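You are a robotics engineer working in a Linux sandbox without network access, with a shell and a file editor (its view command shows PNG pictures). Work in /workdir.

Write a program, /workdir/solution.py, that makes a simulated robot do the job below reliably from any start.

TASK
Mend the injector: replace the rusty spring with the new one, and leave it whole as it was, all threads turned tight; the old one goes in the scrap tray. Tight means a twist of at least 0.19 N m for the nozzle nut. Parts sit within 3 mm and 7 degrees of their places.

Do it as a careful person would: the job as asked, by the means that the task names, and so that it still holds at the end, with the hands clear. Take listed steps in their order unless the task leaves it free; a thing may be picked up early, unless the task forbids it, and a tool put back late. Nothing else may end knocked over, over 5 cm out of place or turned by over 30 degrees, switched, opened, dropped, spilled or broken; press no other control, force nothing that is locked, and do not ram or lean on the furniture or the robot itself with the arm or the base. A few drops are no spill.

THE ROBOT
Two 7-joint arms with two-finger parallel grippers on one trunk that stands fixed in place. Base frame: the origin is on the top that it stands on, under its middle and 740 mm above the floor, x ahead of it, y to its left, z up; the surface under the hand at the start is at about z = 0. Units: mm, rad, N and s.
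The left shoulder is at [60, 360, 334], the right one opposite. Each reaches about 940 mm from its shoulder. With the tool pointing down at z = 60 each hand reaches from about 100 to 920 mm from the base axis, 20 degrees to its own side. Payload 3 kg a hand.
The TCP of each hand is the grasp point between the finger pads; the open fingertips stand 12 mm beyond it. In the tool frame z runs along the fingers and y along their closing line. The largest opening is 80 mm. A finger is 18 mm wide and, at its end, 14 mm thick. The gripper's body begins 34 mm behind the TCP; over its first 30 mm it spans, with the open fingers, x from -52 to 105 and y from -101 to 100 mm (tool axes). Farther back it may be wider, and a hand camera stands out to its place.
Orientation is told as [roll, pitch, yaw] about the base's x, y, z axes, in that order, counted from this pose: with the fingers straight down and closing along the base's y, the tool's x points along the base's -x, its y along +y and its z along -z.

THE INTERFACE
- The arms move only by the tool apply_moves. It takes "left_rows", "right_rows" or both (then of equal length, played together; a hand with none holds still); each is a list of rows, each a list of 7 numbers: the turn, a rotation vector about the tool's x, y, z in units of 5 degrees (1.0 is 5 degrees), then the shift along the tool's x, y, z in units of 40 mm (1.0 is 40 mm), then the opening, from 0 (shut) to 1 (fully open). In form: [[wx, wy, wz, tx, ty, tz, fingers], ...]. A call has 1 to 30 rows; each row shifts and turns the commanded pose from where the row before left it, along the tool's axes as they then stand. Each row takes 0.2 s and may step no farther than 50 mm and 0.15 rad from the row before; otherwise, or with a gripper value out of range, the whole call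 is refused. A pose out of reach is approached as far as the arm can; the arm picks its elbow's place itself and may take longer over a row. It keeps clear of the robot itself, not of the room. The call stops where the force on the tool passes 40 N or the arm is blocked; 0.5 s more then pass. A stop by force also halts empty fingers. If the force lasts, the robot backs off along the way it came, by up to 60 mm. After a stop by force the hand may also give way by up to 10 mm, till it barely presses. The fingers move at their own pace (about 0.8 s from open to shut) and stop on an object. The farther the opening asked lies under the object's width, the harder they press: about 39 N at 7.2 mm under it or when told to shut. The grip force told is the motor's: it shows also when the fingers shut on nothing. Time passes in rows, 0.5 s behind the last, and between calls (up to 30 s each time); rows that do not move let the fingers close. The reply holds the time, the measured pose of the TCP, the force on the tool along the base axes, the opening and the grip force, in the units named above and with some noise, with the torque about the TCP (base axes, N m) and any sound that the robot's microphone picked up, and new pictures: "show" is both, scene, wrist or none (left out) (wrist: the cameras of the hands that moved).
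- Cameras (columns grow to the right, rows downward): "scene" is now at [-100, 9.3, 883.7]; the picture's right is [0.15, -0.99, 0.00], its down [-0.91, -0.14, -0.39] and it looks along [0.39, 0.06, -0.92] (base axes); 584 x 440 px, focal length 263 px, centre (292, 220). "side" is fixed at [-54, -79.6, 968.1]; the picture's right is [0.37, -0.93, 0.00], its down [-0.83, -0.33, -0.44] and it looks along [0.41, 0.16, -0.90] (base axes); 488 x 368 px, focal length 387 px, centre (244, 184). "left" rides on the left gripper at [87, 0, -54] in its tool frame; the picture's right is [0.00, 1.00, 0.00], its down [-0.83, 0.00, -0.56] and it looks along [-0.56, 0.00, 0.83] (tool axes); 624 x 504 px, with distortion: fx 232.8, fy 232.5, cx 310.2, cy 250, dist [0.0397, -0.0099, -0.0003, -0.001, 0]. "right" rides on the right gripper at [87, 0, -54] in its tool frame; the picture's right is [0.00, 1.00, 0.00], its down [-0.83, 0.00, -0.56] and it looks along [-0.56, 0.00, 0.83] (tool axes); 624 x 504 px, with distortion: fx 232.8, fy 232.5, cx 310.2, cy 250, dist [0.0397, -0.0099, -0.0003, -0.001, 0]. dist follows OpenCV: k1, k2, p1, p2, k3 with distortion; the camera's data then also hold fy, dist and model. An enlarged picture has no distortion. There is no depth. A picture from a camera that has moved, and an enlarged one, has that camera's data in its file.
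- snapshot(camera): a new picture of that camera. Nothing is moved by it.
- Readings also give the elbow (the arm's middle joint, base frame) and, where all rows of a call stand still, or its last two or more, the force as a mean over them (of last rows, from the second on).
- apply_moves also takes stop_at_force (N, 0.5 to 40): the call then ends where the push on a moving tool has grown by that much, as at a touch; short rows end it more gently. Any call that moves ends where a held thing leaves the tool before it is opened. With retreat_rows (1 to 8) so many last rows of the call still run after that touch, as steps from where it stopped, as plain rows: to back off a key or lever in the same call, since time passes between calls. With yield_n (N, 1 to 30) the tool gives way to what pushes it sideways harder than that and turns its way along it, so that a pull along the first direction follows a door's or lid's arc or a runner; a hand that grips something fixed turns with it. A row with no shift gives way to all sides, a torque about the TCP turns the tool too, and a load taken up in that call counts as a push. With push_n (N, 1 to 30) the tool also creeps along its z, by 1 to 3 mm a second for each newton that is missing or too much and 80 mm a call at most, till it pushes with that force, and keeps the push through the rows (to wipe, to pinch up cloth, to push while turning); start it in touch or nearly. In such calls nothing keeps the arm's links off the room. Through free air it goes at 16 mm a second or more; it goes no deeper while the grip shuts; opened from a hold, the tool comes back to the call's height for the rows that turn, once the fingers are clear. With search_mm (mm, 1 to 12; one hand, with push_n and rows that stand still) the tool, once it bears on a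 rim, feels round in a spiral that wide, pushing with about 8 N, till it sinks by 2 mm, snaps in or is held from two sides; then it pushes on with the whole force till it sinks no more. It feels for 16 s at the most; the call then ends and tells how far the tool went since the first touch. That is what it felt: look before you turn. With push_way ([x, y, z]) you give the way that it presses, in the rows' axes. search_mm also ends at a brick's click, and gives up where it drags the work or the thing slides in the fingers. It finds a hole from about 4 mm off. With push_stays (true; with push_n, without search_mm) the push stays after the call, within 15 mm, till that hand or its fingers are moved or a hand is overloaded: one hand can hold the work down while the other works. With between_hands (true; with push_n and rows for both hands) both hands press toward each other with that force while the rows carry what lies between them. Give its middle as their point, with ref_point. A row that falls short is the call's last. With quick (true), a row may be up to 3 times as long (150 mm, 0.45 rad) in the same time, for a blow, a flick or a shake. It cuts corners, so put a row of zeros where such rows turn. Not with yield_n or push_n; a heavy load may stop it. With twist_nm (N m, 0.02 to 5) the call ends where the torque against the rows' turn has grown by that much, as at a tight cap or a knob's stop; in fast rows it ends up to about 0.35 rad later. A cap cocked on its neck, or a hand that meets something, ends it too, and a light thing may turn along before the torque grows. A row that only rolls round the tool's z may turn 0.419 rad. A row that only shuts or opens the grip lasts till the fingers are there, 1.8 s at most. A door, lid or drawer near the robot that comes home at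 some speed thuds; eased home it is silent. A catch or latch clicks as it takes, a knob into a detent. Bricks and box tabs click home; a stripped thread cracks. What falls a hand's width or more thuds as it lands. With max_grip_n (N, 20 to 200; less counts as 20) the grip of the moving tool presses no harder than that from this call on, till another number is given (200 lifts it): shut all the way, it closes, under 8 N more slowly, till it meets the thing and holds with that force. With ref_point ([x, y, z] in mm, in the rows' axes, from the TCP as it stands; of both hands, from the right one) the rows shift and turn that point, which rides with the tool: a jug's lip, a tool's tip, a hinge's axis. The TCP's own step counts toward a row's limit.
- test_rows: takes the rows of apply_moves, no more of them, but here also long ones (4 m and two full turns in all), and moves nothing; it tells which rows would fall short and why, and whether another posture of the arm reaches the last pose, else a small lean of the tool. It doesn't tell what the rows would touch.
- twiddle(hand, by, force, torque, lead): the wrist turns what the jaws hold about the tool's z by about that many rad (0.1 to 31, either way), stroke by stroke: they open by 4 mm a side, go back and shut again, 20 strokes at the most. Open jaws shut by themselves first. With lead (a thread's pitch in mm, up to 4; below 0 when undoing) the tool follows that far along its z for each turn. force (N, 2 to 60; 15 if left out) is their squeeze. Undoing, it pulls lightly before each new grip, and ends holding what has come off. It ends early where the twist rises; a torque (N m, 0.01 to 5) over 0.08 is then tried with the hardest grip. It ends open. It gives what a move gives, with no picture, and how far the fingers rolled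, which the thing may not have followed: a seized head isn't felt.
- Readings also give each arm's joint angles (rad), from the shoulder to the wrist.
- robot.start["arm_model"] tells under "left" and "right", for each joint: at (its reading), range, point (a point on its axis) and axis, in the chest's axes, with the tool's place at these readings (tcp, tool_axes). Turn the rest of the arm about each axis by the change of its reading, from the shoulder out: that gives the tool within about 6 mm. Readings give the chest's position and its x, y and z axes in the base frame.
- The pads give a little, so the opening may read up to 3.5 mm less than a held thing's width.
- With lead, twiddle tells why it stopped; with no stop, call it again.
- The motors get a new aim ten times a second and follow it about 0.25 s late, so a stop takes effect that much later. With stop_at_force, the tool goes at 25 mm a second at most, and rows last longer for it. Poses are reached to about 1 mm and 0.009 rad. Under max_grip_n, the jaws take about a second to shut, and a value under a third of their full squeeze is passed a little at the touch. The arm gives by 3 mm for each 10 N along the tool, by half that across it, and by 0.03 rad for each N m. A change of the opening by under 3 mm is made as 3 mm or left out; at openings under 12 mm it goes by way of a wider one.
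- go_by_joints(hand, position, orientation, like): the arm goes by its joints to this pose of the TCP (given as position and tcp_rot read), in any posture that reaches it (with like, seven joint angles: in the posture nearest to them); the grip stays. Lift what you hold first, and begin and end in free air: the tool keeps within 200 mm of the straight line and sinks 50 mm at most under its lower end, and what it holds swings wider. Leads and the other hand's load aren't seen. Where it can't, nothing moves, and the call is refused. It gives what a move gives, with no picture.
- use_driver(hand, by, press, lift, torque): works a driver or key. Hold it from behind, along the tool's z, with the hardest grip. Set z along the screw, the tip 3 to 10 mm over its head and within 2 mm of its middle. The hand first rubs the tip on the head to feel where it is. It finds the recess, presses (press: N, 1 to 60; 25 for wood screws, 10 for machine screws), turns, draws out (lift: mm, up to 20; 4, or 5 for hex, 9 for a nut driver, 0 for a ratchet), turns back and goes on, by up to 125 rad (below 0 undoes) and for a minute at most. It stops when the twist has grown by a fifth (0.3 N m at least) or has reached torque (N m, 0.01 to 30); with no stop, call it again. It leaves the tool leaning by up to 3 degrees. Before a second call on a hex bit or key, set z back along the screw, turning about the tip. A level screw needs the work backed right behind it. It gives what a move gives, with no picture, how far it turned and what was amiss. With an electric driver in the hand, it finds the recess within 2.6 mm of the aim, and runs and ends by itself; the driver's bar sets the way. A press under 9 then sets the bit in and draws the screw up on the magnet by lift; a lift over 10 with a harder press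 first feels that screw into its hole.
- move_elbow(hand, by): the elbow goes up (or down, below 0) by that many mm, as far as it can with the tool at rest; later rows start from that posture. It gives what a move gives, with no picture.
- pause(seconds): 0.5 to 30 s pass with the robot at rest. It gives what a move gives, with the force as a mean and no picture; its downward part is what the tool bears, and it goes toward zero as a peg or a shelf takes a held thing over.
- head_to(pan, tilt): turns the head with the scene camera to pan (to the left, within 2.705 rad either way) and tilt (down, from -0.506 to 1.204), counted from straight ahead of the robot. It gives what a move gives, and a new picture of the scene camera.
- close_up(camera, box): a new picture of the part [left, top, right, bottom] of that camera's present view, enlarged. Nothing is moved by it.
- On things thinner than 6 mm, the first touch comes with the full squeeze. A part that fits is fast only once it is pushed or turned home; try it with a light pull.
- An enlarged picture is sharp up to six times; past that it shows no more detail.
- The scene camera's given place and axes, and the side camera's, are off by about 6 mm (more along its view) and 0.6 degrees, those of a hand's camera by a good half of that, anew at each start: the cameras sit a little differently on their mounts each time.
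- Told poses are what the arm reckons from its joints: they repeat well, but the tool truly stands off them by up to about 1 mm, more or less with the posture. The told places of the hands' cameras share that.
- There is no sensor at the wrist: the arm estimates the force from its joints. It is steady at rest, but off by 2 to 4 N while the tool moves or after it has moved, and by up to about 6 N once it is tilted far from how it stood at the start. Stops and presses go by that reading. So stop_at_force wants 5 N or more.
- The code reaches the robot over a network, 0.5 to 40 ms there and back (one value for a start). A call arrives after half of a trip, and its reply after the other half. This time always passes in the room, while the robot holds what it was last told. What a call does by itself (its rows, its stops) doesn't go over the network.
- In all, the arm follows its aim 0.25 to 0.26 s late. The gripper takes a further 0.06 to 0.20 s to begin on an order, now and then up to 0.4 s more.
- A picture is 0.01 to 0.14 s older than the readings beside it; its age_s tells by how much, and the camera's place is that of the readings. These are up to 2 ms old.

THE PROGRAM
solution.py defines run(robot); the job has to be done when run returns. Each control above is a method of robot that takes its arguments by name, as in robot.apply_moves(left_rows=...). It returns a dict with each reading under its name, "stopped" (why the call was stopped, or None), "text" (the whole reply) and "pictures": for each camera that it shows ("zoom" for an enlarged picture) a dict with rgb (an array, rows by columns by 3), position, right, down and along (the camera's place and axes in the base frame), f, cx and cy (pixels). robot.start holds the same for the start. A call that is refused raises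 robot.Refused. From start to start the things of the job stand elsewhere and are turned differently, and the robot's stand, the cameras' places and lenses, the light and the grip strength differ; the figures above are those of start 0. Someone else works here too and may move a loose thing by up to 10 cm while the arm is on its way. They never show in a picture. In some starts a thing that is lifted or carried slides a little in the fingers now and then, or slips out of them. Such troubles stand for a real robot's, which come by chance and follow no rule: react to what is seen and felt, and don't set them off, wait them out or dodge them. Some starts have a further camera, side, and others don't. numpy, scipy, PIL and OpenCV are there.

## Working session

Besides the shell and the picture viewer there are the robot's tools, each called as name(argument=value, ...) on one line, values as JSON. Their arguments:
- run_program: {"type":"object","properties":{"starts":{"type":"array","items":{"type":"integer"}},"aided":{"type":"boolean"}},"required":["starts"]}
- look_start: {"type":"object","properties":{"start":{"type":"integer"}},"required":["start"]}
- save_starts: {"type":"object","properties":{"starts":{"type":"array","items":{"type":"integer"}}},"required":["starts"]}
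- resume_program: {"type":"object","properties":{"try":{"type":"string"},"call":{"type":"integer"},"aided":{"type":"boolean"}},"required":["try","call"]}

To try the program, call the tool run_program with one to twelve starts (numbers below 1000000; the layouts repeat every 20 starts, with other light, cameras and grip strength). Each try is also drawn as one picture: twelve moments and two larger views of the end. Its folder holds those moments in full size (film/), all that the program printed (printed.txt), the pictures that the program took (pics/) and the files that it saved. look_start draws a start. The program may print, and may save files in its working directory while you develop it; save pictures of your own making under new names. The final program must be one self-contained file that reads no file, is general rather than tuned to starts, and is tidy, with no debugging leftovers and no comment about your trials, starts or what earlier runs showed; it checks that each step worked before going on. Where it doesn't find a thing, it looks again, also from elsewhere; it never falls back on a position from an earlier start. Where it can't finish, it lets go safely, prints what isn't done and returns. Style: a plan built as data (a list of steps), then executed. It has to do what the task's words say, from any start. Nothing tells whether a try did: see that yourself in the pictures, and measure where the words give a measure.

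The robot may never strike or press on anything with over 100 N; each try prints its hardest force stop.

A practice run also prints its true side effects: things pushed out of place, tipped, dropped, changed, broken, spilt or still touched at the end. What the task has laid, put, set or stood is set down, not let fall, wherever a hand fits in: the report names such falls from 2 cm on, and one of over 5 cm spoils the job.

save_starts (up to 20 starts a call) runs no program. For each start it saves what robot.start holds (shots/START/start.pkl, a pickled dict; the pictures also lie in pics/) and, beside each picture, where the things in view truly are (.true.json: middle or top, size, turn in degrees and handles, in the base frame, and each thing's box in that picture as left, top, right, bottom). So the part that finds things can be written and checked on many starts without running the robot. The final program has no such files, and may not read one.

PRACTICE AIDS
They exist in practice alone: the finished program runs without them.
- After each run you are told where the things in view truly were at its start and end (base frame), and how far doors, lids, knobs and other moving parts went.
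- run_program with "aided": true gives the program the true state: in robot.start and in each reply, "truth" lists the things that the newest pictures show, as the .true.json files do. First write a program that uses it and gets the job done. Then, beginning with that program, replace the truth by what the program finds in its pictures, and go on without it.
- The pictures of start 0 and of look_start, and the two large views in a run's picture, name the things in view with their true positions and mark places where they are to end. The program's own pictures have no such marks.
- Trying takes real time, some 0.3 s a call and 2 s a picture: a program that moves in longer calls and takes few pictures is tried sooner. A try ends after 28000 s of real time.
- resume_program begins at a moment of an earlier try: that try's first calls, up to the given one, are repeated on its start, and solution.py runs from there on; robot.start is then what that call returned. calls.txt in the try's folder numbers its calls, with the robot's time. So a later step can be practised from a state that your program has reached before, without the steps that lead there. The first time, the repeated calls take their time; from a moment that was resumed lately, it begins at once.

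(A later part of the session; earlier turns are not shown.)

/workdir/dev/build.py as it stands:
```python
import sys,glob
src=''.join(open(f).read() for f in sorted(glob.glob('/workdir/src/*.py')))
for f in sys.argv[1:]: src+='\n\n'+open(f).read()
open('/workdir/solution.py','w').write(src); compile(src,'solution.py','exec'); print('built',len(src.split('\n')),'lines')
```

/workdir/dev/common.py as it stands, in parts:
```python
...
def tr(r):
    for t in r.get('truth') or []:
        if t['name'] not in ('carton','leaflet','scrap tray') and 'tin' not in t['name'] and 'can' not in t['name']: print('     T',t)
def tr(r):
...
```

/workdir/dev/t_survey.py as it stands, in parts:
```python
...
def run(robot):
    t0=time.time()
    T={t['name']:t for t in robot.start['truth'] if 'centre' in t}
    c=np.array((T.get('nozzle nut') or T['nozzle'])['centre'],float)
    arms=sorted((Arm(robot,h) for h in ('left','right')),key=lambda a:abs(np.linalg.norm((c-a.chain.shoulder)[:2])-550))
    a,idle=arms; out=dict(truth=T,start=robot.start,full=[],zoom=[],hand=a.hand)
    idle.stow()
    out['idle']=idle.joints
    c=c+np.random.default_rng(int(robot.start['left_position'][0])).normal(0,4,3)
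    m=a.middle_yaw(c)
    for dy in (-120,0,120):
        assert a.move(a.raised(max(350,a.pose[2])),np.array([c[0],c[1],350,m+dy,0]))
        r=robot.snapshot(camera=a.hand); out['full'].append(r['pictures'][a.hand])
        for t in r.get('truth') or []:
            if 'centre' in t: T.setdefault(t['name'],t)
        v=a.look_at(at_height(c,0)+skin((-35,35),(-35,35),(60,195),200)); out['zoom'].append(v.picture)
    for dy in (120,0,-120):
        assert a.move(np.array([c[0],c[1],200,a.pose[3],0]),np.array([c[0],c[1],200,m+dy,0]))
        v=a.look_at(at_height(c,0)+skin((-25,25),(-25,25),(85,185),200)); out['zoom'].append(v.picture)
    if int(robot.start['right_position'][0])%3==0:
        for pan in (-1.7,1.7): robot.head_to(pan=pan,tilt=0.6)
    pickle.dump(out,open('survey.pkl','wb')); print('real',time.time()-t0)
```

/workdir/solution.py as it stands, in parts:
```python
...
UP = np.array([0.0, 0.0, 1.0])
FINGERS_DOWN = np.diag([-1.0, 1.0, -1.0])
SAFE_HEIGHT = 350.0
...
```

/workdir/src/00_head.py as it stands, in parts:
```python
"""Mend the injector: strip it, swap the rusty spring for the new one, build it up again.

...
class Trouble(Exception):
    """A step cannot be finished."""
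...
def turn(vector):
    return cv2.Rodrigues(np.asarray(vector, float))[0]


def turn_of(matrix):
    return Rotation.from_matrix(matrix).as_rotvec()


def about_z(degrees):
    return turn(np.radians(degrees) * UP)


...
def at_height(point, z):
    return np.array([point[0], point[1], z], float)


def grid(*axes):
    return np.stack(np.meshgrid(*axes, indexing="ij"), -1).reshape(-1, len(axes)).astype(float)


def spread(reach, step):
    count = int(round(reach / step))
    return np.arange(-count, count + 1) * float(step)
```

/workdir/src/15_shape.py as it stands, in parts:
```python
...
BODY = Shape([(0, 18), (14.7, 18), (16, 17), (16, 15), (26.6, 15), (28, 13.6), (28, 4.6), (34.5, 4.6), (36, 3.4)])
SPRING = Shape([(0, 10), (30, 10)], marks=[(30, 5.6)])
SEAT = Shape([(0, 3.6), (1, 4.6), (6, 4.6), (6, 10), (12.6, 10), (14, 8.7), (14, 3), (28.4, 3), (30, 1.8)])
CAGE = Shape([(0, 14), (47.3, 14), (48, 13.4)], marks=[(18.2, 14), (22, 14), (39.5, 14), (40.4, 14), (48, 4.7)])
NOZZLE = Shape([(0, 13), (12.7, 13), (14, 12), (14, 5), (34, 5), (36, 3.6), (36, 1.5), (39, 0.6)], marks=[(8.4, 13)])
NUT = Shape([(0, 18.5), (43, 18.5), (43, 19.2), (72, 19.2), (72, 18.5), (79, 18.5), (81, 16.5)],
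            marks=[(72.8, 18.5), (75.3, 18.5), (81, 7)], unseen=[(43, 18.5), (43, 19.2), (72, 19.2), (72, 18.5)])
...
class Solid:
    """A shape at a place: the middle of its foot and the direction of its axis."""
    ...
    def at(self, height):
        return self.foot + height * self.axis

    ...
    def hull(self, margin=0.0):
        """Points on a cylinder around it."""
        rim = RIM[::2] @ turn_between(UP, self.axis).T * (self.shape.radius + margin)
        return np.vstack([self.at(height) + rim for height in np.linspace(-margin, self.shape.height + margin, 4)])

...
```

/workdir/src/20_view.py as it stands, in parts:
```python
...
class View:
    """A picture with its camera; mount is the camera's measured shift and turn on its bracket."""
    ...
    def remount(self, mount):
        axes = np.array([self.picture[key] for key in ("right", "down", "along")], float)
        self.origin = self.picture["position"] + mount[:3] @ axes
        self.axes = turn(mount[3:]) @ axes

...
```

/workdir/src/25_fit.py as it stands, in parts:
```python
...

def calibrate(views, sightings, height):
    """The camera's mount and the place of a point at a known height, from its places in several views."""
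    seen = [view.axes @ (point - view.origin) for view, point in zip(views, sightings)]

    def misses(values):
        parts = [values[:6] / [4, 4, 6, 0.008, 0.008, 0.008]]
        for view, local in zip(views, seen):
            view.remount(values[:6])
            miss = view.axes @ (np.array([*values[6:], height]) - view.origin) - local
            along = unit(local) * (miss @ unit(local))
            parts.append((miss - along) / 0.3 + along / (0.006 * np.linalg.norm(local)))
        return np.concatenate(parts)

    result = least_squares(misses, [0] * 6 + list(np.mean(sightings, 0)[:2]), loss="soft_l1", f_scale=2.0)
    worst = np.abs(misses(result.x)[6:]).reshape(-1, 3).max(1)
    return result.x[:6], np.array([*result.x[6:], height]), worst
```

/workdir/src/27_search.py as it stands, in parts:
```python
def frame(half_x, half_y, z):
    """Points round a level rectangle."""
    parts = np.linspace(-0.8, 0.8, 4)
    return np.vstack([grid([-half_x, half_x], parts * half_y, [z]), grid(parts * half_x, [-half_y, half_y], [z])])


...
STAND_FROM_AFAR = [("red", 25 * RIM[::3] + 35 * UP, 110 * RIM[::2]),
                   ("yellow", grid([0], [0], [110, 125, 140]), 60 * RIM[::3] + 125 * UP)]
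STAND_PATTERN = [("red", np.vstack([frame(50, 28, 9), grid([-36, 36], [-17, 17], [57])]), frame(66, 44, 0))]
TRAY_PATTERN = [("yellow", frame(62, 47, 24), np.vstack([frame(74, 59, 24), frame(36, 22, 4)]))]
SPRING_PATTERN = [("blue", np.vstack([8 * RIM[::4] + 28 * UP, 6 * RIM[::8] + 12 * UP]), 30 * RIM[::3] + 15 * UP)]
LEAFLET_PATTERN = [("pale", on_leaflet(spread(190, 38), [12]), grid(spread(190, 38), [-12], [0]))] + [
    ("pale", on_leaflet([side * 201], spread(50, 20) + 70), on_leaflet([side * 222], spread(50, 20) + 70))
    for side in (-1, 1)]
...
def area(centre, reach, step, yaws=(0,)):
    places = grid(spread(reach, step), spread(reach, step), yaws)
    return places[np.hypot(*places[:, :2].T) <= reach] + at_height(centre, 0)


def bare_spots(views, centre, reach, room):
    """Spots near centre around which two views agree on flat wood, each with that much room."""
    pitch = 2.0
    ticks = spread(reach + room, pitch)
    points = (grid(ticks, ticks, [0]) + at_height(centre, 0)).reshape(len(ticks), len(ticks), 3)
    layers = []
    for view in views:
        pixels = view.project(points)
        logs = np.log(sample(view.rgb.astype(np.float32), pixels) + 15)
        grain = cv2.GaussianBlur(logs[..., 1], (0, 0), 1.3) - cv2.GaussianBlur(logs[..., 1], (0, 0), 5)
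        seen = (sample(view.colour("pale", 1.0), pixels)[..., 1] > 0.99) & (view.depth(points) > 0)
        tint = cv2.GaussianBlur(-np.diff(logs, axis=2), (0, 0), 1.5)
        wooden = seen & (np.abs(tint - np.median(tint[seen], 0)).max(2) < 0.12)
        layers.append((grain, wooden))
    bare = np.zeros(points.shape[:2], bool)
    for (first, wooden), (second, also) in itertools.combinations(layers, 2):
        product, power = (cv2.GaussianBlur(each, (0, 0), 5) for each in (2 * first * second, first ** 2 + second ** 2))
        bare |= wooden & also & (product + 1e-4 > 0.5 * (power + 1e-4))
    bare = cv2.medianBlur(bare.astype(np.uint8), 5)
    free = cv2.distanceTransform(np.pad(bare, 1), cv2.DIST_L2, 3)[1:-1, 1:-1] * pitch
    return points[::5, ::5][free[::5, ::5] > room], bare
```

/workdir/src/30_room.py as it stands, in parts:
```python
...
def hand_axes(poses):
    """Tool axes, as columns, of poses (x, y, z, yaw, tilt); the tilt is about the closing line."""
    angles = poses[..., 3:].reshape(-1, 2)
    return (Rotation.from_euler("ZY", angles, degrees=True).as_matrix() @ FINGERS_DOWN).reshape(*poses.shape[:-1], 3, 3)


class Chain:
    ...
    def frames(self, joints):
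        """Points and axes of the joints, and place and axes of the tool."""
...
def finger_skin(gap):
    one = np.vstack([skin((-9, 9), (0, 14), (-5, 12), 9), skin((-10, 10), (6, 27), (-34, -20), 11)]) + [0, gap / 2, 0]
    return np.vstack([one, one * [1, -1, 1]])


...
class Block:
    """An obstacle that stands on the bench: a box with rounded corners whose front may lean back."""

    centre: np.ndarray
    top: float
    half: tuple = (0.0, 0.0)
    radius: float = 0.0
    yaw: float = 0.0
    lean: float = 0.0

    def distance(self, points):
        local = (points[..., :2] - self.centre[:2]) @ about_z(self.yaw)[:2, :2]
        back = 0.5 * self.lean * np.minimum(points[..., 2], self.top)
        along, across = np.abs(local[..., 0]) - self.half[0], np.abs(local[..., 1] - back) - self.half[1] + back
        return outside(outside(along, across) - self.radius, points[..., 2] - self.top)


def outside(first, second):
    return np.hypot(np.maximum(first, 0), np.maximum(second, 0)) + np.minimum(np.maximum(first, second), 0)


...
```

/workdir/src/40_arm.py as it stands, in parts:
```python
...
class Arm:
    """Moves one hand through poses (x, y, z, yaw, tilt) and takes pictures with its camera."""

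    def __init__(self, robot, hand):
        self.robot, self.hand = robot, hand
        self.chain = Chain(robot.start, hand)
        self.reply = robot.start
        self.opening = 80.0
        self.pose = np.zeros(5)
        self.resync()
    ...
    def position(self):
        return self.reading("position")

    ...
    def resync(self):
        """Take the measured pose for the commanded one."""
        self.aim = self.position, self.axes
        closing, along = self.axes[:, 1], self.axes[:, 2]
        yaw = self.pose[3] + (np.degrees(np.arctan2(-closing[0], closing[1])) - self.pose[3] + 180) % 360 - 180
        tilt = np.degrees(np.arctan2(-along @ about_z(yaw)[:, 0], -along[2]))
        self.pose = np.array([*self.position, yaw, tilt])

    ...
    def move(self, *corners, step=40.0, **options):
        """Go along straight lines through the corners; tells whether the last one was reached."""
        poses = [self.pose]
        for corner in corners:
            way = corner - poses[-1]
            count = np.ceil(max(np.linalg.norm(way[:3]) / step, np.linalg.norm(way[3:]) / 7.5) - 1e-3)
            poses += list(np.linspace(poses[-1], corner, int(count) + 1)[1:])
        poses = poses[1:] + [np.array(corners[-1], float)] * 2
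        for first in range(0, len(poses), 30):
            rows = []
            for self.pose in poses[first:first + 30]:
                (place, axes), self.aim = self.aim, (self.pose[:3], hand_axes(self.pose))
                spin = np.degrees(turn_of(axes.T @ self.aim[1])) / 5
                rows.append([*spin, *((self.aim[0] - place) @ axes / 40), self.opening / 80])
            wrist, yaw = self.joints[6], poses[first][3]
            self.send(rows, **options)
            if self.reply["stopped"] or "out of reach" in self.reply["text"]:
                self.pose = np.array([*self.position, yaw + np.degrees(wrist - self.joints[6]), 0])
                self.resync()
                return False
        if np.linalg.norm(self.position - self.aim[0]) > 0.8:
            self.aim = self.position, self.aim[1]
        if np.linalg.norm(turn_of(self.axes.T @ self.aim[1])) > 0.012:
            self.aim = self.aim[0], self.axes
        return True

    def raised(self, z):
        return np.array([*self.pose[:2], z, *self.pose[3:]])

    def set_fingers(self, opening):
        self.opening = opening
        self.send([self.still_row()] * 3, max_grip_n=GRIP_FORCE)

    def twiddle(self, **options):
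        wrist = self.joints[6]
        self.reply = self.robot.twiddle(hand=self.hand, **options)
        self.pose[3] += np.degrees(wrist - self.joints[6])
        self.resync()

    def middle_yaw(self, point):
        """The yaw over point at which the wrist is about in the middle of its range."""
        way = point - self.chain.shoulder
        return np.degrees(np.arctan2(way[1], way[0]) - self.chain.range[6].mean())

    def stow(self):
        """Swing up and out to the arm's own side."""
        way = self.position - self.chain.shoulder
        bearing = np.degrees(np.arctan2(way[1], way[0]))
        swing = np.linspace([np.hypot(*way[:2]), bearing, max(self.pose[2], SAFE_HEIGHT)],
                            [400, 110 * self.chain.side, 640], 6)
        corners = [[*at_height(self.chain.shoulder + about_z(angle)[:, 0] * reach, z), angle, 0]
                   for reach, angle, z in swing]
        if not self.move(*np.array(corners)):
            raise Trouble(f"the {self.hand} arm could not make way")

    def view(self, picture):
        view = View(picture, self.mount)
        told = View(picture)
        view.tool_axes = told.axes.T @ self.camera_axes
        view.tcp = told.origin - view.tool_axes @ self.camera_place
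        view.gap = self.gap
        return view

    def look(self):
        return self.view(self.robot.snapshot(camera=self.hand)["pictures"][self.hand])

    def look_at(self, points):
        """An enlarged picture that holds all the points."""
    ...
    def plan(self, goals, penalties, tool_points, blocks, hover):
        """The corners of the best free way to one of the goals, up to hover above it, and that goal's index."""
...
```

View /tmp/m.png

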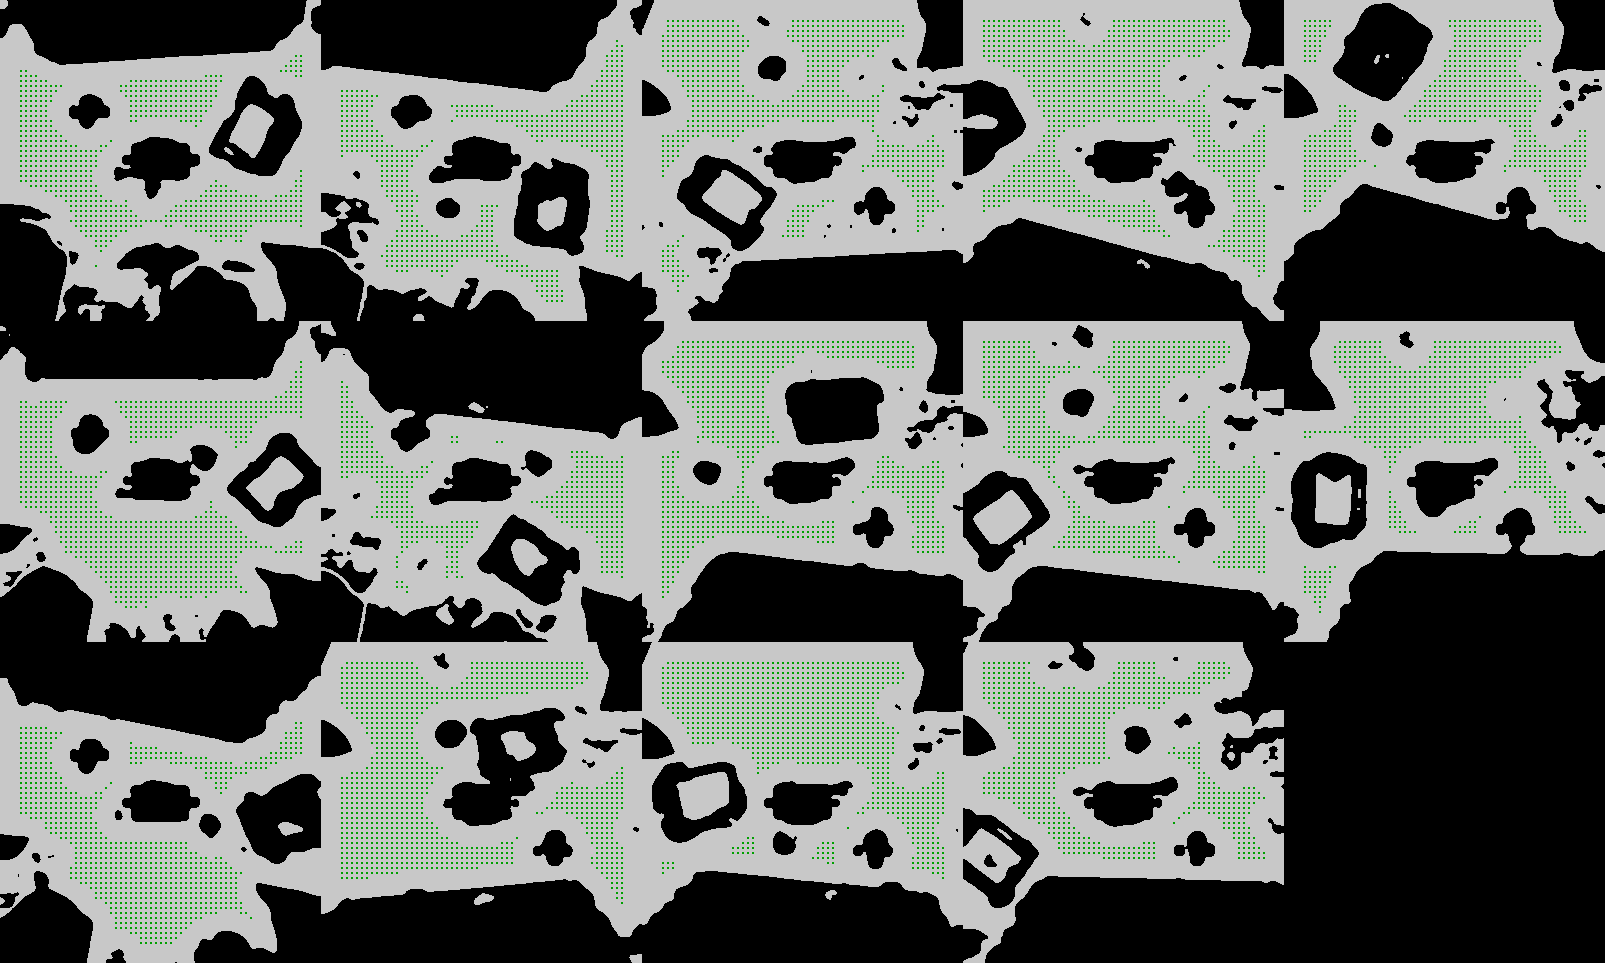

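```bash
cd /workdir; python3 - <<'E'
s=open('/workdir/src/27_search.py').read()
s=s.replace("frame(50, 28, 9), grid([-36, 36], [-17, 17], [57])]), frame(66, 44, 0))","frame(52, 30, 9), grid([-36, 36], [-17, 17], [57])]), frame(61, 39, 4))")
s=s.replace("spread(190, 38), [12]), grid(spread(190, 38), [-12], [0]))","spread(190, 38), [9]), grid(spread(190, 38), [-9], [0]))").replace("side * 201","side * 203").replace("side * 222","side * 218")
s=s.replace("[free[::5, ::5] > room], bare","[free[::5, ::5] > room]")
open('/workdir/src/27_search.py','w').write(s)
s=open('/workdir/src/40_arm.py').read()
a=s.index("    def stow(self)"); b=s.index("    def view(self")
s=s[:a]+'''    def stow(self, away_from):
        """Swing up and out, leaning away from a point."""
        way, side = self.chain.shoulder - away_from, self.chain.side
        end = side * np.clip(side * np.arctan2(way[1], way[0]) % (2 * np.pi), np.radians(90), np.radians(135))
        self.move(self.raised(max(self.pose[2], SAFE_HEIGHT + 70)))
        for bearing in np.linspace(self.joints[0], end, 4)[1:]:
            joints = np.array([bearing, 0.1, 0, 1.5, 0, 1.54, 0])
            _, _, tcp, tool = self.chain.frames(joints[None])
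            angles = Rotation.from_matrix(tool[0] @ FINGERS_DOWN).as_euler("xyz")
            self.reply = self.robot.go_by_joints(hand=self.hand, position=tcp[0].tolist(), orientation=angles.tolist(),
                                                 like=joints.tolist())
        self.pose[3] = np.degrees(end)
        self.resync()

    def bulk(self, resting):
        """The base and shoulder as obstacles, and for a resting arm the rest of it."""
        shoulder = self.chain.shoulder
        blocks = [Block(shoulder, 70, (35, 15), 85), Block(shoulder, 400, radius=70 if resting else 130)]
        if resting:
            blocks.append(Block(shoulder, 900, (0, 70), 65, np.degrees(self.joints[0]), under=250))
        return blocks

'''+s[b:]
s=s.replace('''        if np.linalg.norm(self.position - self.aim[0]) > 0.8:
            self.aim = self.position, self.aim[1]
        if np.linalg.norm(turn_of(self.axes.T @ self.aim[1])) > 0.012:
            self.aim = self.aim[0], self.axes
        return True
''','''        if not options:
            self.correct_aim()
        return True

    def correct_aim(self):
        """In free air, a lasting miss means that the commanded pose is not the one believed."""
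        miss, twist = self.position - self.aim[0], turn_of(self.axes @ self.aim[1].T)
        self.aim = (self.aim[0] + miss * (1.0 if np.linalg.norm(miss) > 1.2 else 0.35),
                    turn(twist * (1.0 if np.linalg.norm(twist) > 0.012 else 0.25)) @ self.aim[1])
''')
open('/workdir/src/40_arm.py','w').write(s)
s=open('/workdir/src/30_room.py').read()
s=s.replace('''    lean: float = 0.0
''','''    lean: float = 0.0
    under: float = -1000.0
''').replace("points[..., 2] - self.top)","np.maximum(points[..., 2] - self.top, self.under - points[..., 2]))")
s=s.replace('''        return outside(outside(along, across) - self.radius, np.maximum(points[..., 2] - self.top, self.under - points[..., 2]))''','''        height = np.maximum(points[..., 2] - self.top, self.under - points[..., 2])
        return outside(outside(along, across) - self.radius, height)''')
s=s.replace("An obstacle that stands on the bench: a box with rounded corners whose front may lean back.","An obstacle: an upright box with rounded corners whose front may lean back.")
open('/workdir/src/30_room.py','w').write(s)
E
cat > src/50_job.py <<'E'


# ---------------------------------------------------------------- the job

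@dataclass
class Part:
    """A part of the injector: the height of its foot in there, and how far above its foot it is gripped."""

    shape: Shape
    home: float
    grip: float

    @property
    def width(self):
        return 2 * self.shape.radius


PARTS = {
    "rusty spring": Part(SPRING, 96, 24),
    "new spring": Part(SPRING, 96, 27),
    "spring seat": Part(SEAT, 120, 19.5),
    "spring cage": Part(CAGE, 96, 38),
    "nozzle": Part(NOZZLE, 144, 15),
    "nozzle nut": Part(NUT, 85, 70),
}
BODY_FOOT, THREAD_START, THREAD_PITCH = 68, 93.5, 1.25
TRAY_FLOOR = 4
SEEN = 0.42
FIRM = 1e-3


def stand_blocks(centre, yaw):
    sizes = [(10, (57, 35)), (6, (79, 13)), (59, (45, 23)), (77, (42, 10)), (69, (22, 22)), (52, (9, 37))]
    return [Block(centre, top, half, yaw=yaw) for top, half in sizes]


class Job:
    def __init__(self, robot):
        self.robot = robot
        self.arm = None
        self.fixed = []
        self.solids = {}
        self.tray = None
        self.spots = None
        self.held = None
        self.hold = None

    # ------------------------------------------------------------ getting about

    def blocks(self):
        blocks = list(self.fixed) + ([self.tray] if self.tray else [])
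        for name, solid in self.solids.items():
            if name != self.held:
                middle, way = (solid.foot + solid.top) / 2, (solid.top - solid.foot) / 2
                blocks.append(Block(middle, solid.hull()[:, 2].max(), (np.hypot(*way[:2]), 0), solid.shape.radius,
                                    np.degrees(np.arctan2(way[1], way[0]))))
        return blocks

    def travel(self, goals, penalties=0.0, hover=0.0):
        """Go to hover above the best of the goals, and tell which one that is."""
        points = np.vstack([finger_skin(self.arm.gap), self.hold.hull()]) if self.held else finger_skin(self.arm.opening)
        corners, index = self.arm.plan(goals, penalties + np.zeros(len(goals)), points, self.blocks(), hover)
        if not self.arm.move(*corners):
            raise Trouble(f"the arm was held up on its way: {self.arm.reply['stopped']}")
        return index

    def yaws(self, point, step=15):
        return self.arm.middle_yaw(point) + spread(150, step)

    def hover_over(self, point, yaw, leeway):
        """Bring the TCP to about a point, at about a yaw."""
        changes = grid(spread(leeway, max(leeway, 1)), spread(leeway, max(leeway, 1)), [0], spread(45, 15), [0])
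        self.travel(np.array([*point, yaw, 0]) + changes, np.linalg.norm(changes * [1, 1, 1, 2, 0], axis=1) / 20)

    def overview(self, point, turn_by):
        self.hover_over(at_height(point, SAFE_HEIGHT), self.arm.middle_yaw(point) + turn_by, 60)
        return self.arm.look()

    def guarded(self, goal, step=2.5, force=9):
        return self.arm.move(goal, step=step, stop_at_force=force)

    # ------------------------------------------------------------ survey

    def find_injector(self):
        """Choose the arm, and return its first overview and the rough place of the injector."""
        arms = [Arm(self.robot, hand) for hand in ("left", "right")]
        views = [View(self.robot.start["pictures"]["scene"])]
        places = area((450, 0), 560, 12)
        for attempt in range(4):
            rough = search(views, STAND_FROM_AFAR, places, (12, 12, 0))[0]
            self.arm, idle = sorted(arms, key=lambda arm: abs(np.hypot(*(rough - arm.chain.shoulder)[:2]) - 550))
            idle.stow(at_height(rough, 0))
            self.fixed = [Block(np.array([-70, 0]), 950, radius=60), Block(np.array([-20, 0]), 150, (25, 0), 45)]
            self.fixed += self.arm.bulk(False) + idle.bulk(True)
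            self.arm.move(self.arm.raised(max(self.arm.pose[2], SAFE_HEIGHT)))
            view = self.overview(rough, -120)
            place, score = search([view], STAND_PATTERN, area(rough, 60, 8, range(0, 180, 15)), (8, 8, 15))
            if score > 0.4 and self.sight_nut(place)[1].score > 0.55:
                return view, place
            places = places[np.hypot(*(places - rough)[:, :2].T) > 40]
            self.arm.stow(at_height(rough, 0))
            views = [View(self.robot.head_to(pan=pan, tilt=1.0)["pictures"]["scene"]) for pan in (-0.4, 0.4)]
        raise Trouble("the injector is not to be seen")

    def sight_nut(self, place):
        guess = Solid(NUT, at_height(place, PARTS["nozzle nut"].home))
        view = self.arm.look_at(guess.hull(16))
        return view, fit(view, guess, [18, 18, 15, 0, 0, 0], [20, 20, 20, 0.01, 0.01, FIRM])

    def calibrate(self, sightings):
        sightings = [(view, nut) for view, nut in sightings if nut.score > 0.55]
        if len(sightings) < 2:
            raise Trouble("the nozzle nut is not clearly seen")
        top = PARTS["nozzle nut"].home + NUT.height
        self.arm.mount, place = calibrate([view for view, _ in sightings], [nut.top for _, nut in sightings], top)
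        return place

    def find(self, name, views, pattern, places, steps, least):
        """Search the overviews; where that fails, add views from round about."""
        centre = places.mean(0)
        for bearing in (None, 0, 120, 240):
            if bearing is not None:
                try:
                    views = views[-1:] + [self.overview(at_height(centre, 0) + 130 * about_z(bearing)[:, 0], 0)]
                except Trouble:
                    continue
            place, score = search(views, pattern, places, steps)
            if score > least:
                return place
        raise Trouble(f"the {name} is not to be seen")

    def survey(self):
        first, place = self.find_injector()
        views, sightings = [first], [self.sight_nut(place)]
        for turn_by in (0, 120):
            views.append(self.overview(place, turn_by))
            sightings.append(self.sight_nut(place))
        centre = self.calibrate(sightings)
        for view in views:
            view.remount(self.arm.mount)

        places = area(centre, 400, 14, range(0, 360, 6))
        facing = np.radians(places[:, 2] + 90) - np.arctan2(*(places[:, :2] - centre[:2]).T[::-1])
        edge = self.find("leaflet", views, LEAFLET_PATTERN, places[np.cos(facing) > 0.4], (14, 14, 6), 0.35)
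        self.fixed.append(Block(at_height(edge, 0) + 97 * about_z(edge[2])[:, 1], 270, (215, 101), yaw=edge[2], lean=0.58))
        yaw = search(views, STAND_PATTERN, area(centre, 0, 1, range(0, 180, 6)), (0, 0, 6))[0][2]

        for turn_by in (120, 0, -120):
            self.hover_over(at_height(centre, 205), self.arm.middle_yaw(centre) + turn_by, 0)
            sightings.append(self.sight_nut(centre))
        centre = self.calibrate(sightings)
        for view in views:
            view.remount(self.arm.mount)
        self.fixed += stand_blocks(centre, yaw)
        self.solids = {name: Solid(part.shape, at_height(centre, part.home)) for name, part in PARTS.items()}
        self.solids["body"] = Solid(BODY, at_height(centre, BODY_FOOT))
        self.find_tray(views, centre, 400)
        self.find_new_spring(views, centre, 350)
        self.spots = bare_spots(views, centre, 280, 36)

    def find_tray(self, views, centre, reach):
        place = self.find("scrap tray", views, TRAY_PATTERN, area(centre, reach, 10, range(0, 180, 12)), (10, 10, 12), 0.25)
        self.tray = Block(at_height(place, 0), 29, (68, 53), yaw=place[2])

    def find_new_spring(self, views, centre, reach):
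        place = self.find("new spring", views, SPRING_PATTERN, area(centre, reach, 6), (6, 6, 0), 0.45)
        self.solids["new spring"] = Solid(SPRING, at_height(place, 0))

    # ------------------------------------------------------------ looking at parts

    def others(self, name):
        near = self.solids[name].foot
        return [solid for other, solid in self.solids.items()
                if other != name and np.hypot(*(solid.foot - near)[:2]) < 110]

    def sight(self, name, view=None, span=6.0):
        """Find a part at its known height near its known place; tells whether it is there."""
        guess = self.solids[name]
        view = view or self.arm.look_at(guess.hull(span + 2))
        found = fit(view, guess, [span, span, 0, 0, 0, 0], [9, 9, 0.05, 0.01, 0.01, FIRM], others=self.others(name))
        if found.score > SEEN:
            self.solids[name] = found
        return found.score > SEEN

    def note_hold(self, solid, tcp, axes):
        self.solids[self.held] = solid
        self.hold = Solid(solid.shape, (solid.foot - tcp) @ axes, solid.axis @ axes)

    def carried(self, tcp, axes):
        return Solid(self.hold.shape, tcp + axes @ self.hold.foot, axes @ self.hold.axis)

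    def sight_held(self, also=None):
        """Measure how the held part sits in the fingers; returns the picture, or None if the part is gone."""
        if abs(self.arm.gap - PARTS[self.held].width) > 5:
            return None
        points = self.carried(self.arm.position, self.arm.axes).hull(7)
        view = self.arm.look_at(points if also is None else np.vstack([points, also]))
        guess, axes = self.carried(view.tcp, view.tool_axes), about_z(self.arm.pose[3])
        found = fit(view, guess, [2, 1, 0, 0, 0, 0], [2, 1, 0.25, 0.005, 0.02, FIRM], view.tcp, axes)
        slid = fit(view, guess, [5, 0, 9, 0, 0.25, 0], [5, 1, 9, 0.01, 0.2, FIRM], view.tcp, axes)
        if slid.score > found.score + 0.04:
            found = slid
        if found.score < SEEN - 0.1:
            raise Trouble(f"the {self.held} is not clearly seen in the fingers")
        self.note_hold(found, view.tcp, view.tool_axes)
        return view

    def pile_top(self, point):
        tops = [solid.top[2] for name, solid in self.solids.items()
                if name != self.held and np.hypot(*(solid.foot - point)[:2]) < 9]
        return max(tops, default=point[2])

    # ------------------------------------------------------------ taking and putting

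    def take(self, name):
        part = PARTS[name]
        for attempt in range(4):
            self.arm.opening = part.width + 17
            point = self.solids[name].at(part.grip)
            tilts = spread(32, 8) if point[2] < 60 else [0]
            goals = grid(*point[:, None], self.yaws(point), tilts)
            goal = goals[self.travel(goals, 0.3 * np.abs(goals[:, 4]), hover=45)]
            if not self.sight(name):
                self.seek(name)
                continue
            if np.linalg.norm(self.solids[name].at(part.grip) - point) > 3:
                continue
            goal[:3] = self.solids[name].at(part.grip)
            self.arm.move(goal + [0, 0, 45, 0, 0])
            if self.guarded(goal, step=5):
                tcp, axes = self.arm.position, self.arm.axes
                self.arm.set_fingers(0)
                self.held = name
                self.note_hold(self.solids[name], tcp, axes)
                self.hold.foot[1] = 0
                if self.lift():
                    return
            self.let_go(goal[2] + 45)
        raise Trouble(f"the {name} could not be taken")

    def lift(self):
        """Draw the held part straight up, clear of what it stood on; tells whether it came along."""
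        foot = self.solids[self.held].foot
        rise = max(self.pile_top(foot) - foot[2], 0) + 20
        return self.guarded(self.arm.raised(self.arm.pose[2] + rise), step=5, force=20) and bool(self.sight_held())

    def let_go(self, height):
        if self.held:
            self.arm.set_fingers(PARTS[self.held].width + 17)
            self.held = None
        self.arm.move(self.arm.raised(height), step=20)

    def seek(self, name):
        if name != "new spring":
            raise Trouble(f"the {name} is not to be seen")
        place = self.solids[name].foot
        self.find_new_spring([self.overview(place, turn_by) for turn_by in (-60, 60)], place, 200)

    def poses_for(self, feet, yaws, tilt=None):
        """Poses of the hand that stand the held part upright with its foot at each of the feet."""
        upright = np.degrees(np.arctan2(self.hold.axis[0], -self.hold.axis[2]))
        tilt = upright if tilt is None or abs(tilt - upright) > 1 else tilt
        poses = np.array([[*foot, yaw, tilt] for foot, some in zip(feet, yaws) for yaw in some])
        poses[:, :3] -= hand_axes(poses) @ self.hold.foot
        return poses

    def lower_onto(self, feet, penalties, under):
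        """Carry the held part to one of the feet and lower it there; tells whether it is still held."""
        goals = self.poses_for(feet, [self.yaws(foot) for foot in feet], round(self.arm.pose[4]))
        hover = self.pile_top(feet[0]) - feet[0][2] + 18
        each = len(goals) // len(feet)
        foot = feet[self.travel(goals, np.repeat(penalties, each), hover) // each].copy()
        for attempt in range(5):
            view = self.sight_held(self.solids[under].hull(3)[-24:] if under else None)
            if not view:
                return False
            if under:
                self.sight(under, view, 3.0)
                foot[:2] = self.solids[under].top[:2]
            goal = self.poses_for([foot], [self.arm.pose[3:4]], self.arm.pose[4])[0]
            above = goal + [0, 0, hover, 0, 0]
            far = np.abs(above - self.arm.pose).max() > 3
            self.arm.move(above - [0, 0, 0 if far else 12, 0, 0], step=10)
            if far:
                continue
            self.guarded(goal - [0, 0, 0.4, 0, 0])
            if self.arm.position[2] < goal[2] + 2:
                self.solids[self.held] = Solid(self.hold.shape, foot)
                return True
            self.arm.move(above, step=10)
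        raise Trouble(f"the {self.held} does not go into its place")

    def stands(self, name):
        """Whether a part that was just let go stands upright at the height that it should."""
        guess = self.solids[name]
        view = self.arm.look_at(guess.hull(7))
        found = fit(view, guess, [3, 3, 3, 0, 0, 0], [3, 3, 3, 0.05, 0.05, FIRM], others=self.others(name))
        return found.score > SEEN and abs(found.foot[2] - guess.foot[2]) < 2.5 and found.lean < 5 and self.sight(name, view, 3.0)

    def move_part(self, name, target):
        """Bring a part to where target() says: feet to choose from, their penalties, and the part under them."""
        for attempt in range(4):
            if self.held != name:
                self.take(name)
            lowered = self.lower_onto(*target())
            self.let_go(self.arm.pose[2] + 45)
            if lowered and self.stands(name):
                return
        raise Trouble(f"the {name} could not be put in its place")

    # ------------------------------------------------------------ steps of the plan

    def park(self, name):
        def free_spots():
            others = [(solid.foot, 150) for other, solid in self.solids.items() if other != name] + [(self.tray.centre, 170)]
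            cost = 0.02 * np.linalg.norm(self.spots - self.solids["body"].foot, axis=1)
            cost += 0.1 * np.maximum(np.abs(np.hypot(*(self.spots - self.arm.chain.shoulder)[:, :2].T) - 560) - 130, 0)
            cost += np.max([0.3 * np.maximum(room - np.hypot(*(self.spots - foot)[:, :2].T), 0) for foot, room in others], 0)
            cost += np.max([0.15 * np.maximum(120 - block.distance(self.spots + 60 * UP), 0) for block in self.fixed], 0)
            chosen = []
            for index in np.argsort(cost):
                if len(chosen) < 6 and all(np.linalg.norm(self.spots[index] - self.spots[other]) > 50 for other in chosen):
                    chosen.append(index)
            if not chosen:
                raise Trouble("there is no free spot on the bench")
            return self.spots[chosen], cost[chosen], None

        self.move_part(name, free_spots)

    def rest_on(self, name, under, sink):
        self.move_part(name, lambda: ([self.solids[under].top - sink * UP], [0.0], under))

    def fit_on(self, name, under, height=None):
        height = height or PARTS[name].home
        self.move_part(name, lambda: ([at_height(self.solids[under].top, height)], [0.0], under))

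    def scrap(self, name):
        for attempt in range(4):
            if self.held != name:
                self.take(name)
            foot = at_height(self.tray.centre, TRAY_FLOOR)
            goals = grid(*foot[:, None], self.yaws(foot), self.arm.pose[4] + spread(30, 10))
            axes = hand_axes(goals)
            goals[:, :2] -= (axes @ self.hold.at(15))[:, :2]
            goals[:, 2] -= (axes @ np.vstack([self.hold.hull(), finger_skin(self.arm.gap)]).T)[:, 2].min(1)
            goal = goals[self.travel(goals, 0.5 * np.abs(goals[:, 4] - self.arm.pose[4]), hover=150)]
            place = self.tray.centre
            self.find_tray([self.arm.look()], place, 150)
            if np.linalg.norm(self.tray.centre - place) > 12:
                continue
            self.arm.move(goal + [0, 0, 40, 0, 0])
            if self.sight_held():
                self.guarded(goal)
                self.solids[name] = self.carried(self.arm.position, self.arm.axes)
                self.let_go(goal[2] + 60)
                return
            self.let_go(goal[2] + 60)
        raise Trouble(f"the {name} could not be put in the tray")

    def reach_round_nut(self, way):
        """Put the open fingers round the nut, with room in the wrist for a stroke that way."""
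        nut, part = self.solids["nozzle nut"], PARTS["nozzle nut"]
        self.arm.opening = part.width + 20
        point = at_height(self.solids["body"].foot, nut.foot[2] + part.grip)
        pose = np.array([*point, self.arm.middle_yaw(point) + 75 * way, 0])
        if np.linalg.norm(self.arm.pose[:3] - point) > 8:
            self.travel(pose[None], hover=45)
            if not self.guarded(pose, step=5):
                raise Trouble("the fingers do not go round the nozzle nut")
        self.arm.move(pose)

    def nut_height(self):
        nut = self.solids["nozzle nut"]
        guess = Solid(NUT, at_height(self.solids["body"].foot, nut.foot[2]))
        found = fit(self.arm.look_at(guess.hull(6)), guess, [1, 1, 6, 0, 0, 0], [0.5, 0.5, 6, 0.02, 0.02, FIRM])
        if found.score < SEEN:
            raise Trouble("the nozzle nut is not clearly seen")
        self.solids["nozzle nut"] = found
        return found.foot[2]

    def unscrew(self, name):
        for attempt in range(7):
            self.reach_round_nut(-1)
            self.arm.twiddle(by=-31, force=30, lead=-THREAD_PITCH)
            if self.arm.gap < PARTS[name].width + 3:
                self.arm.set_fingers(0)
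                self.held = name
                self.note_hold(Solid(NUT, self.arm.position - PARTS[name].grip * UP), self.arm.position, self.arm.axes)
                if self.lift():
                    return
                raise Trouble(f"the {name} does not lift off")
            self.nut_height()
        raise Trouble(f"the {name} does not come off")

    def tighten(self, name):
        for attempt in range(7):
            self.reach_round_nut(1)
            self.arm.twiddle(by=31, force=30, lead=THREAD_PITCH, torque=0.35)
            stopped = self.arm.reply["stopped"]
            if self.nut_height() < PARTS[name].home + 1.5 and stopped:
                return
        raise Trouble(f"the {name} does not come tight")

    def withdraw(self):
        self.arm.move(self.arm.raised(SAFE_HEIGHT))


PLAN = [
    ("find the injector, the new spring and the tray", Job.survey, ()),
    ("unscrew the nozzle nut", Job.unscrew, ("nozzle nut",)),
    ("stand the nozzle nut on the bench", Job.park, ("nozzle nut",)),
    ("stand the nozzle on the bench", Job.park, ("nozzle",)),
    ("stand the spring cage on the bench", Job.park, ("spring cage",)),
    ("rest the spring seat on the nut", Job.rest_on, ("spring seat", "nozzle nut", 6)),
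    ("put the rusty spring in the scrap tray", Job.scrap, ("rusty spring",)),
    ("fit the new spring", Job.fit_on, ("new spring", "body")),
    ("fit the spring seat", Job.fit_on, ("spring seat", "new spring")),
    ("fit the spring cage", Job.fit_on, ("spring cage", "spring seat")),
    ("fit the nozzle", Job.fit_on, ("nozzle", "spring cage")),
    ("set the nozzle nut on its thread", Job.fit_on, ("nozzle nut", "nozzle", THREAD_START)),
    ("screw the nozzle nut tight", Job.tighten, ("nozzle nut",)),
    ("take the hand clear", Job.withdraw, ()),
]


def run(robot):
    job = Job(robot)
    for index, (title, action, arguments) in enumerate(PLAN):
        try:
            action(job, *arguments)
        except (Trouble, robot.Refused) as trouble:
            print(f"Stopped: {trouble}. Not done: {'; '.join(step[0] for step in PLAN[index:])}.")
            return
        print(f"Done: {title}.")
E
python3 - <<'E'
s=open('/workdir/src/25_fit.py').read()
s=s.replace('''    worst = np.abs(misses(result.x)[6:]).reshape(-1, 3).max(1)
    return result.x[:6], np.array([*result.x[6:], height]), worst''','''    return result.x[:6], np.array([*result.x[6:], height])''')
s=s.replace('''    seen = [view.axes @ (point - view.origin) for view, point in zip(views, sightings)]

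''','')
s=s.replace("def calibrate(views, sightings, height):","def calibrate(views, seen, height):").replace("from its places in several views.","from its places in the axes of several views.")
s=s.replace("[0] * 6 + list(np.mean(sightings, 0)[:2])","[0] * 6 + list((views[0].origin + seen[0] @ views[0].axes)[:2])")
open('/workdir/src/25_fit.py','w').write(s)
s=open('/workdir/src/50_job.py').read()
s=s.replace('''        return view, fit(view, guess, [18, 18, 15, 0, 0, 0], [20, 20, 20, 0.01, 0.01, FIRM])
''','''        nut = fit(view, guess, [18, 18, 15, 0, 0, 0], [20, 20, 20, 0.01, 0.01, FIRM])
        return [(view, view.axes @ (nut.top - view.origin))] if nut.score > 0.55 else []
''').replace('''        sightings = [(view, nut) for view, nut in sightings if nut.score > 0.55]
''','').replace("calibrate([view for view, _ in sightings], [nut.top for _, nut in sightings], top)","calibrate(*zip(*sightings), top)")
s=s.replace('''            if score > 0.4 and self.sight_nut(place)[1].score > 0.55:
                return view, place''','''            sightings = self.sight_nut(place) if score > 0.4 else []
            if sightings:
                return [view], sightings, place''').replace('''        first, place = self.find_injector()
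        views, sightings = [first], [self.sight_nut(place)]
''','''        views, sightings, place = self.find_injector()
''').replace("sightings.append(self.sight_nut(place))","sightings += self.sight_nut(place)").replace("sightings.append(self.sight_nut(centre))","sightings += self.sight_nut(centre)")
s=s.replace("return its first overview and the rough place of the injector","return its first overview, its first sighting of the nut and the injector's rough place")
open('/workdir/src/50_job.py','w').write(s)
E
cat > dev/hook.py <<'E'
# ---- practice-only instrumentation
import pickle,time,sys,copy,traceback
np.set_printoptions(suppress=True,linewidth=220,precision=1)
LOGF=open('log.txt','w'); FITS=[]; D=dict(truth={},n=0,t=0,job=None,pic=0)
def say(*a): print(f"[{D['n']} {D['t']:.0f}s]",*a,file=LOGF,flush=True)
class Spy:
    def __init__(s,r): s.r=r; s.start=r.start; s.Refused=r.Refused; s.note(r.start)
    def note(s,r):
        for t in r.get('truth') or []:
            if 'centre' in t: D['truth'][t['name']]=(t,D['n'])
    def __getattr__(s,k):
        f=getattr(s.r,k)
        def g(**kw):
            r=f(**kw); D['n']+=1; D['t']=r.get('time',D['t']); s.note(r)
            known=('time','left_','right_','chest','head pan')
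            extra=[l for l in r['text'].split('\n') if not l.startswith(known) and 'joints allow' not in l] if k not in('close_up','snapshot') else []
            j=D['job']; h=j.arm.hand if j and j.arm else 'right'
            if extra or r.get('stopped') or 'stop_at_force' in kw or 'max_grip_n' in kw:
                say(' ',k,{a:b for a,b in kw.items() if 'rows' not in a and a not in('position','like','orientation')},r.get(h+'_position'),'F',r.get(h+'_ft_force'),'M',r.get(h+'_moment'),'gap',r.get(h+'_finger_gap'),extra)
            return r
        return g
def _wrap(cls,name,show=None):
    f=getattr(cls,name)
    def g(self,*a,**k):
        if show is None: say(name,*[x for x in a if isinstance(x,str)])
        r=f(self,*a,**k)
        if show: say(' ',name,show(self,a,r))
        return r
    setattr(cls,name,g)
for _n in('take','lower_onto','seek','let_go','unscrew','tighten','scrap'): _wrap(Job,_n)
_wrap(Job,'calibrate',lambda s,a,r:(len(a[0]),s.arm.mount[:3],np.degrees(s.arm.mount[3:]),r))
_wrap(Job,'stands',lambda s,a,r:r)
_wrap(Job,'sight_held',lambda s,a,r:(s.hold.foot,(s.hold.axis*57.3)[:2],bool(r)))
_wrap(Arm,'plan',lambda s,a,r:(a[0][r[1]],{k:np.round(v,2).tolist() for k,v in s.last_plan.items()}))
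_search=search
def search(*a):
    r=_search(*a); say('  search',a[1][0][0],r[0],round(r[1],2)); return r
_fit=fit
NAMES={id(NUT):['nozzle nut'],id(NOZZLE):['nozzle'],id(CAGE):['spring cage'],id(SEAT):['spring seat'],id(SPRING):['new spring','rusty spring'],id(BODY):['body']}
def fit(view,guess,span,doubt,pivot=None,axes=np.eye(3),others=()):
    r=_fit(view,guess,span,doubt,pivot,axes,others); who=sys._getframe(1).f_code.co_name
    mid=r.at(r.shape.height/2); ts=[D['truth'][n][0] for n in NAMES[id(r.shape)] if n in D['truth'] and D['truth'][n][1]==D['n']]
    t=min(ts,key=lambda t:np.linalg.norm(mid-t['centre'])) if ts else None
    say(f"   fit#{len(FITS)} {who} {t['name'] if t else NAMES[id(r.shape)][0]} {r.score:.2f}",r.foot,'moved',r.foot-guess.foot,f'lean {r.lean:.1f}',*(('ERR',mid-t['centre'],t['tilt']) if t else ()))
    v=copy.copy(view); v.maps={}
    FITS.append(dict(who=who,view=v.__dict__,name=NAMES[id(r.shape)][0],guess=(guess.foot,guess.axis),found=(r.foot,r.axis,r.score),span=span,doubt=doubt,pivot=pivot,axes=axes,others=[(NAMES[id(o.shape)][0],o.foot,o.axis) for o in others],truth=t))
    return r
_run=run; _init=Job.__init__
def _i(self,robot): _init(self,robot); D['job']=self
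Job.__init__=_i
_print=print
def print(*a,**k):
    if 'file' in k: return _print(*a,**k)
    say('>>',*a)
    if not str(a[0]).startswith('Done'): _print(*a)
def run(robot):
    t0=time.time(); c0=time.process_time()
    try: _run(Spy(robot))
    except Exception: say(traceback.format_exc()); raise
    finally:
        done={}
        for f in FITS:
            p=f['view']['picture']
            if id(p) not in done: done[id(p)]=dict(p,rgb=cv2.imencode('.jpg',p['rgb'],[cv2.IMWRITE_JPEG_QUALITY,97,cv2.IMWRITE_JPEG_SAMPLING_FACTOR,cv2.IMWRITE_JPEG_SAMPLING_FACTOR_444])[1])
            f['view']['picture']=done[id(p)]; f['view']['rgb']=None
        pickle.dump(FITS,open('fits.pkl','wb')); _print('real',round(time.time()-t0),'cpu',round(time.process_time()-c0))
E
python3 dev/build.py dev/hook.py; df -h /workdir | tail -1; du -sh runs
```

```text
built 1250 lines
/dev/vda        252G  2.0G   80G   3% /
490M	runs
```

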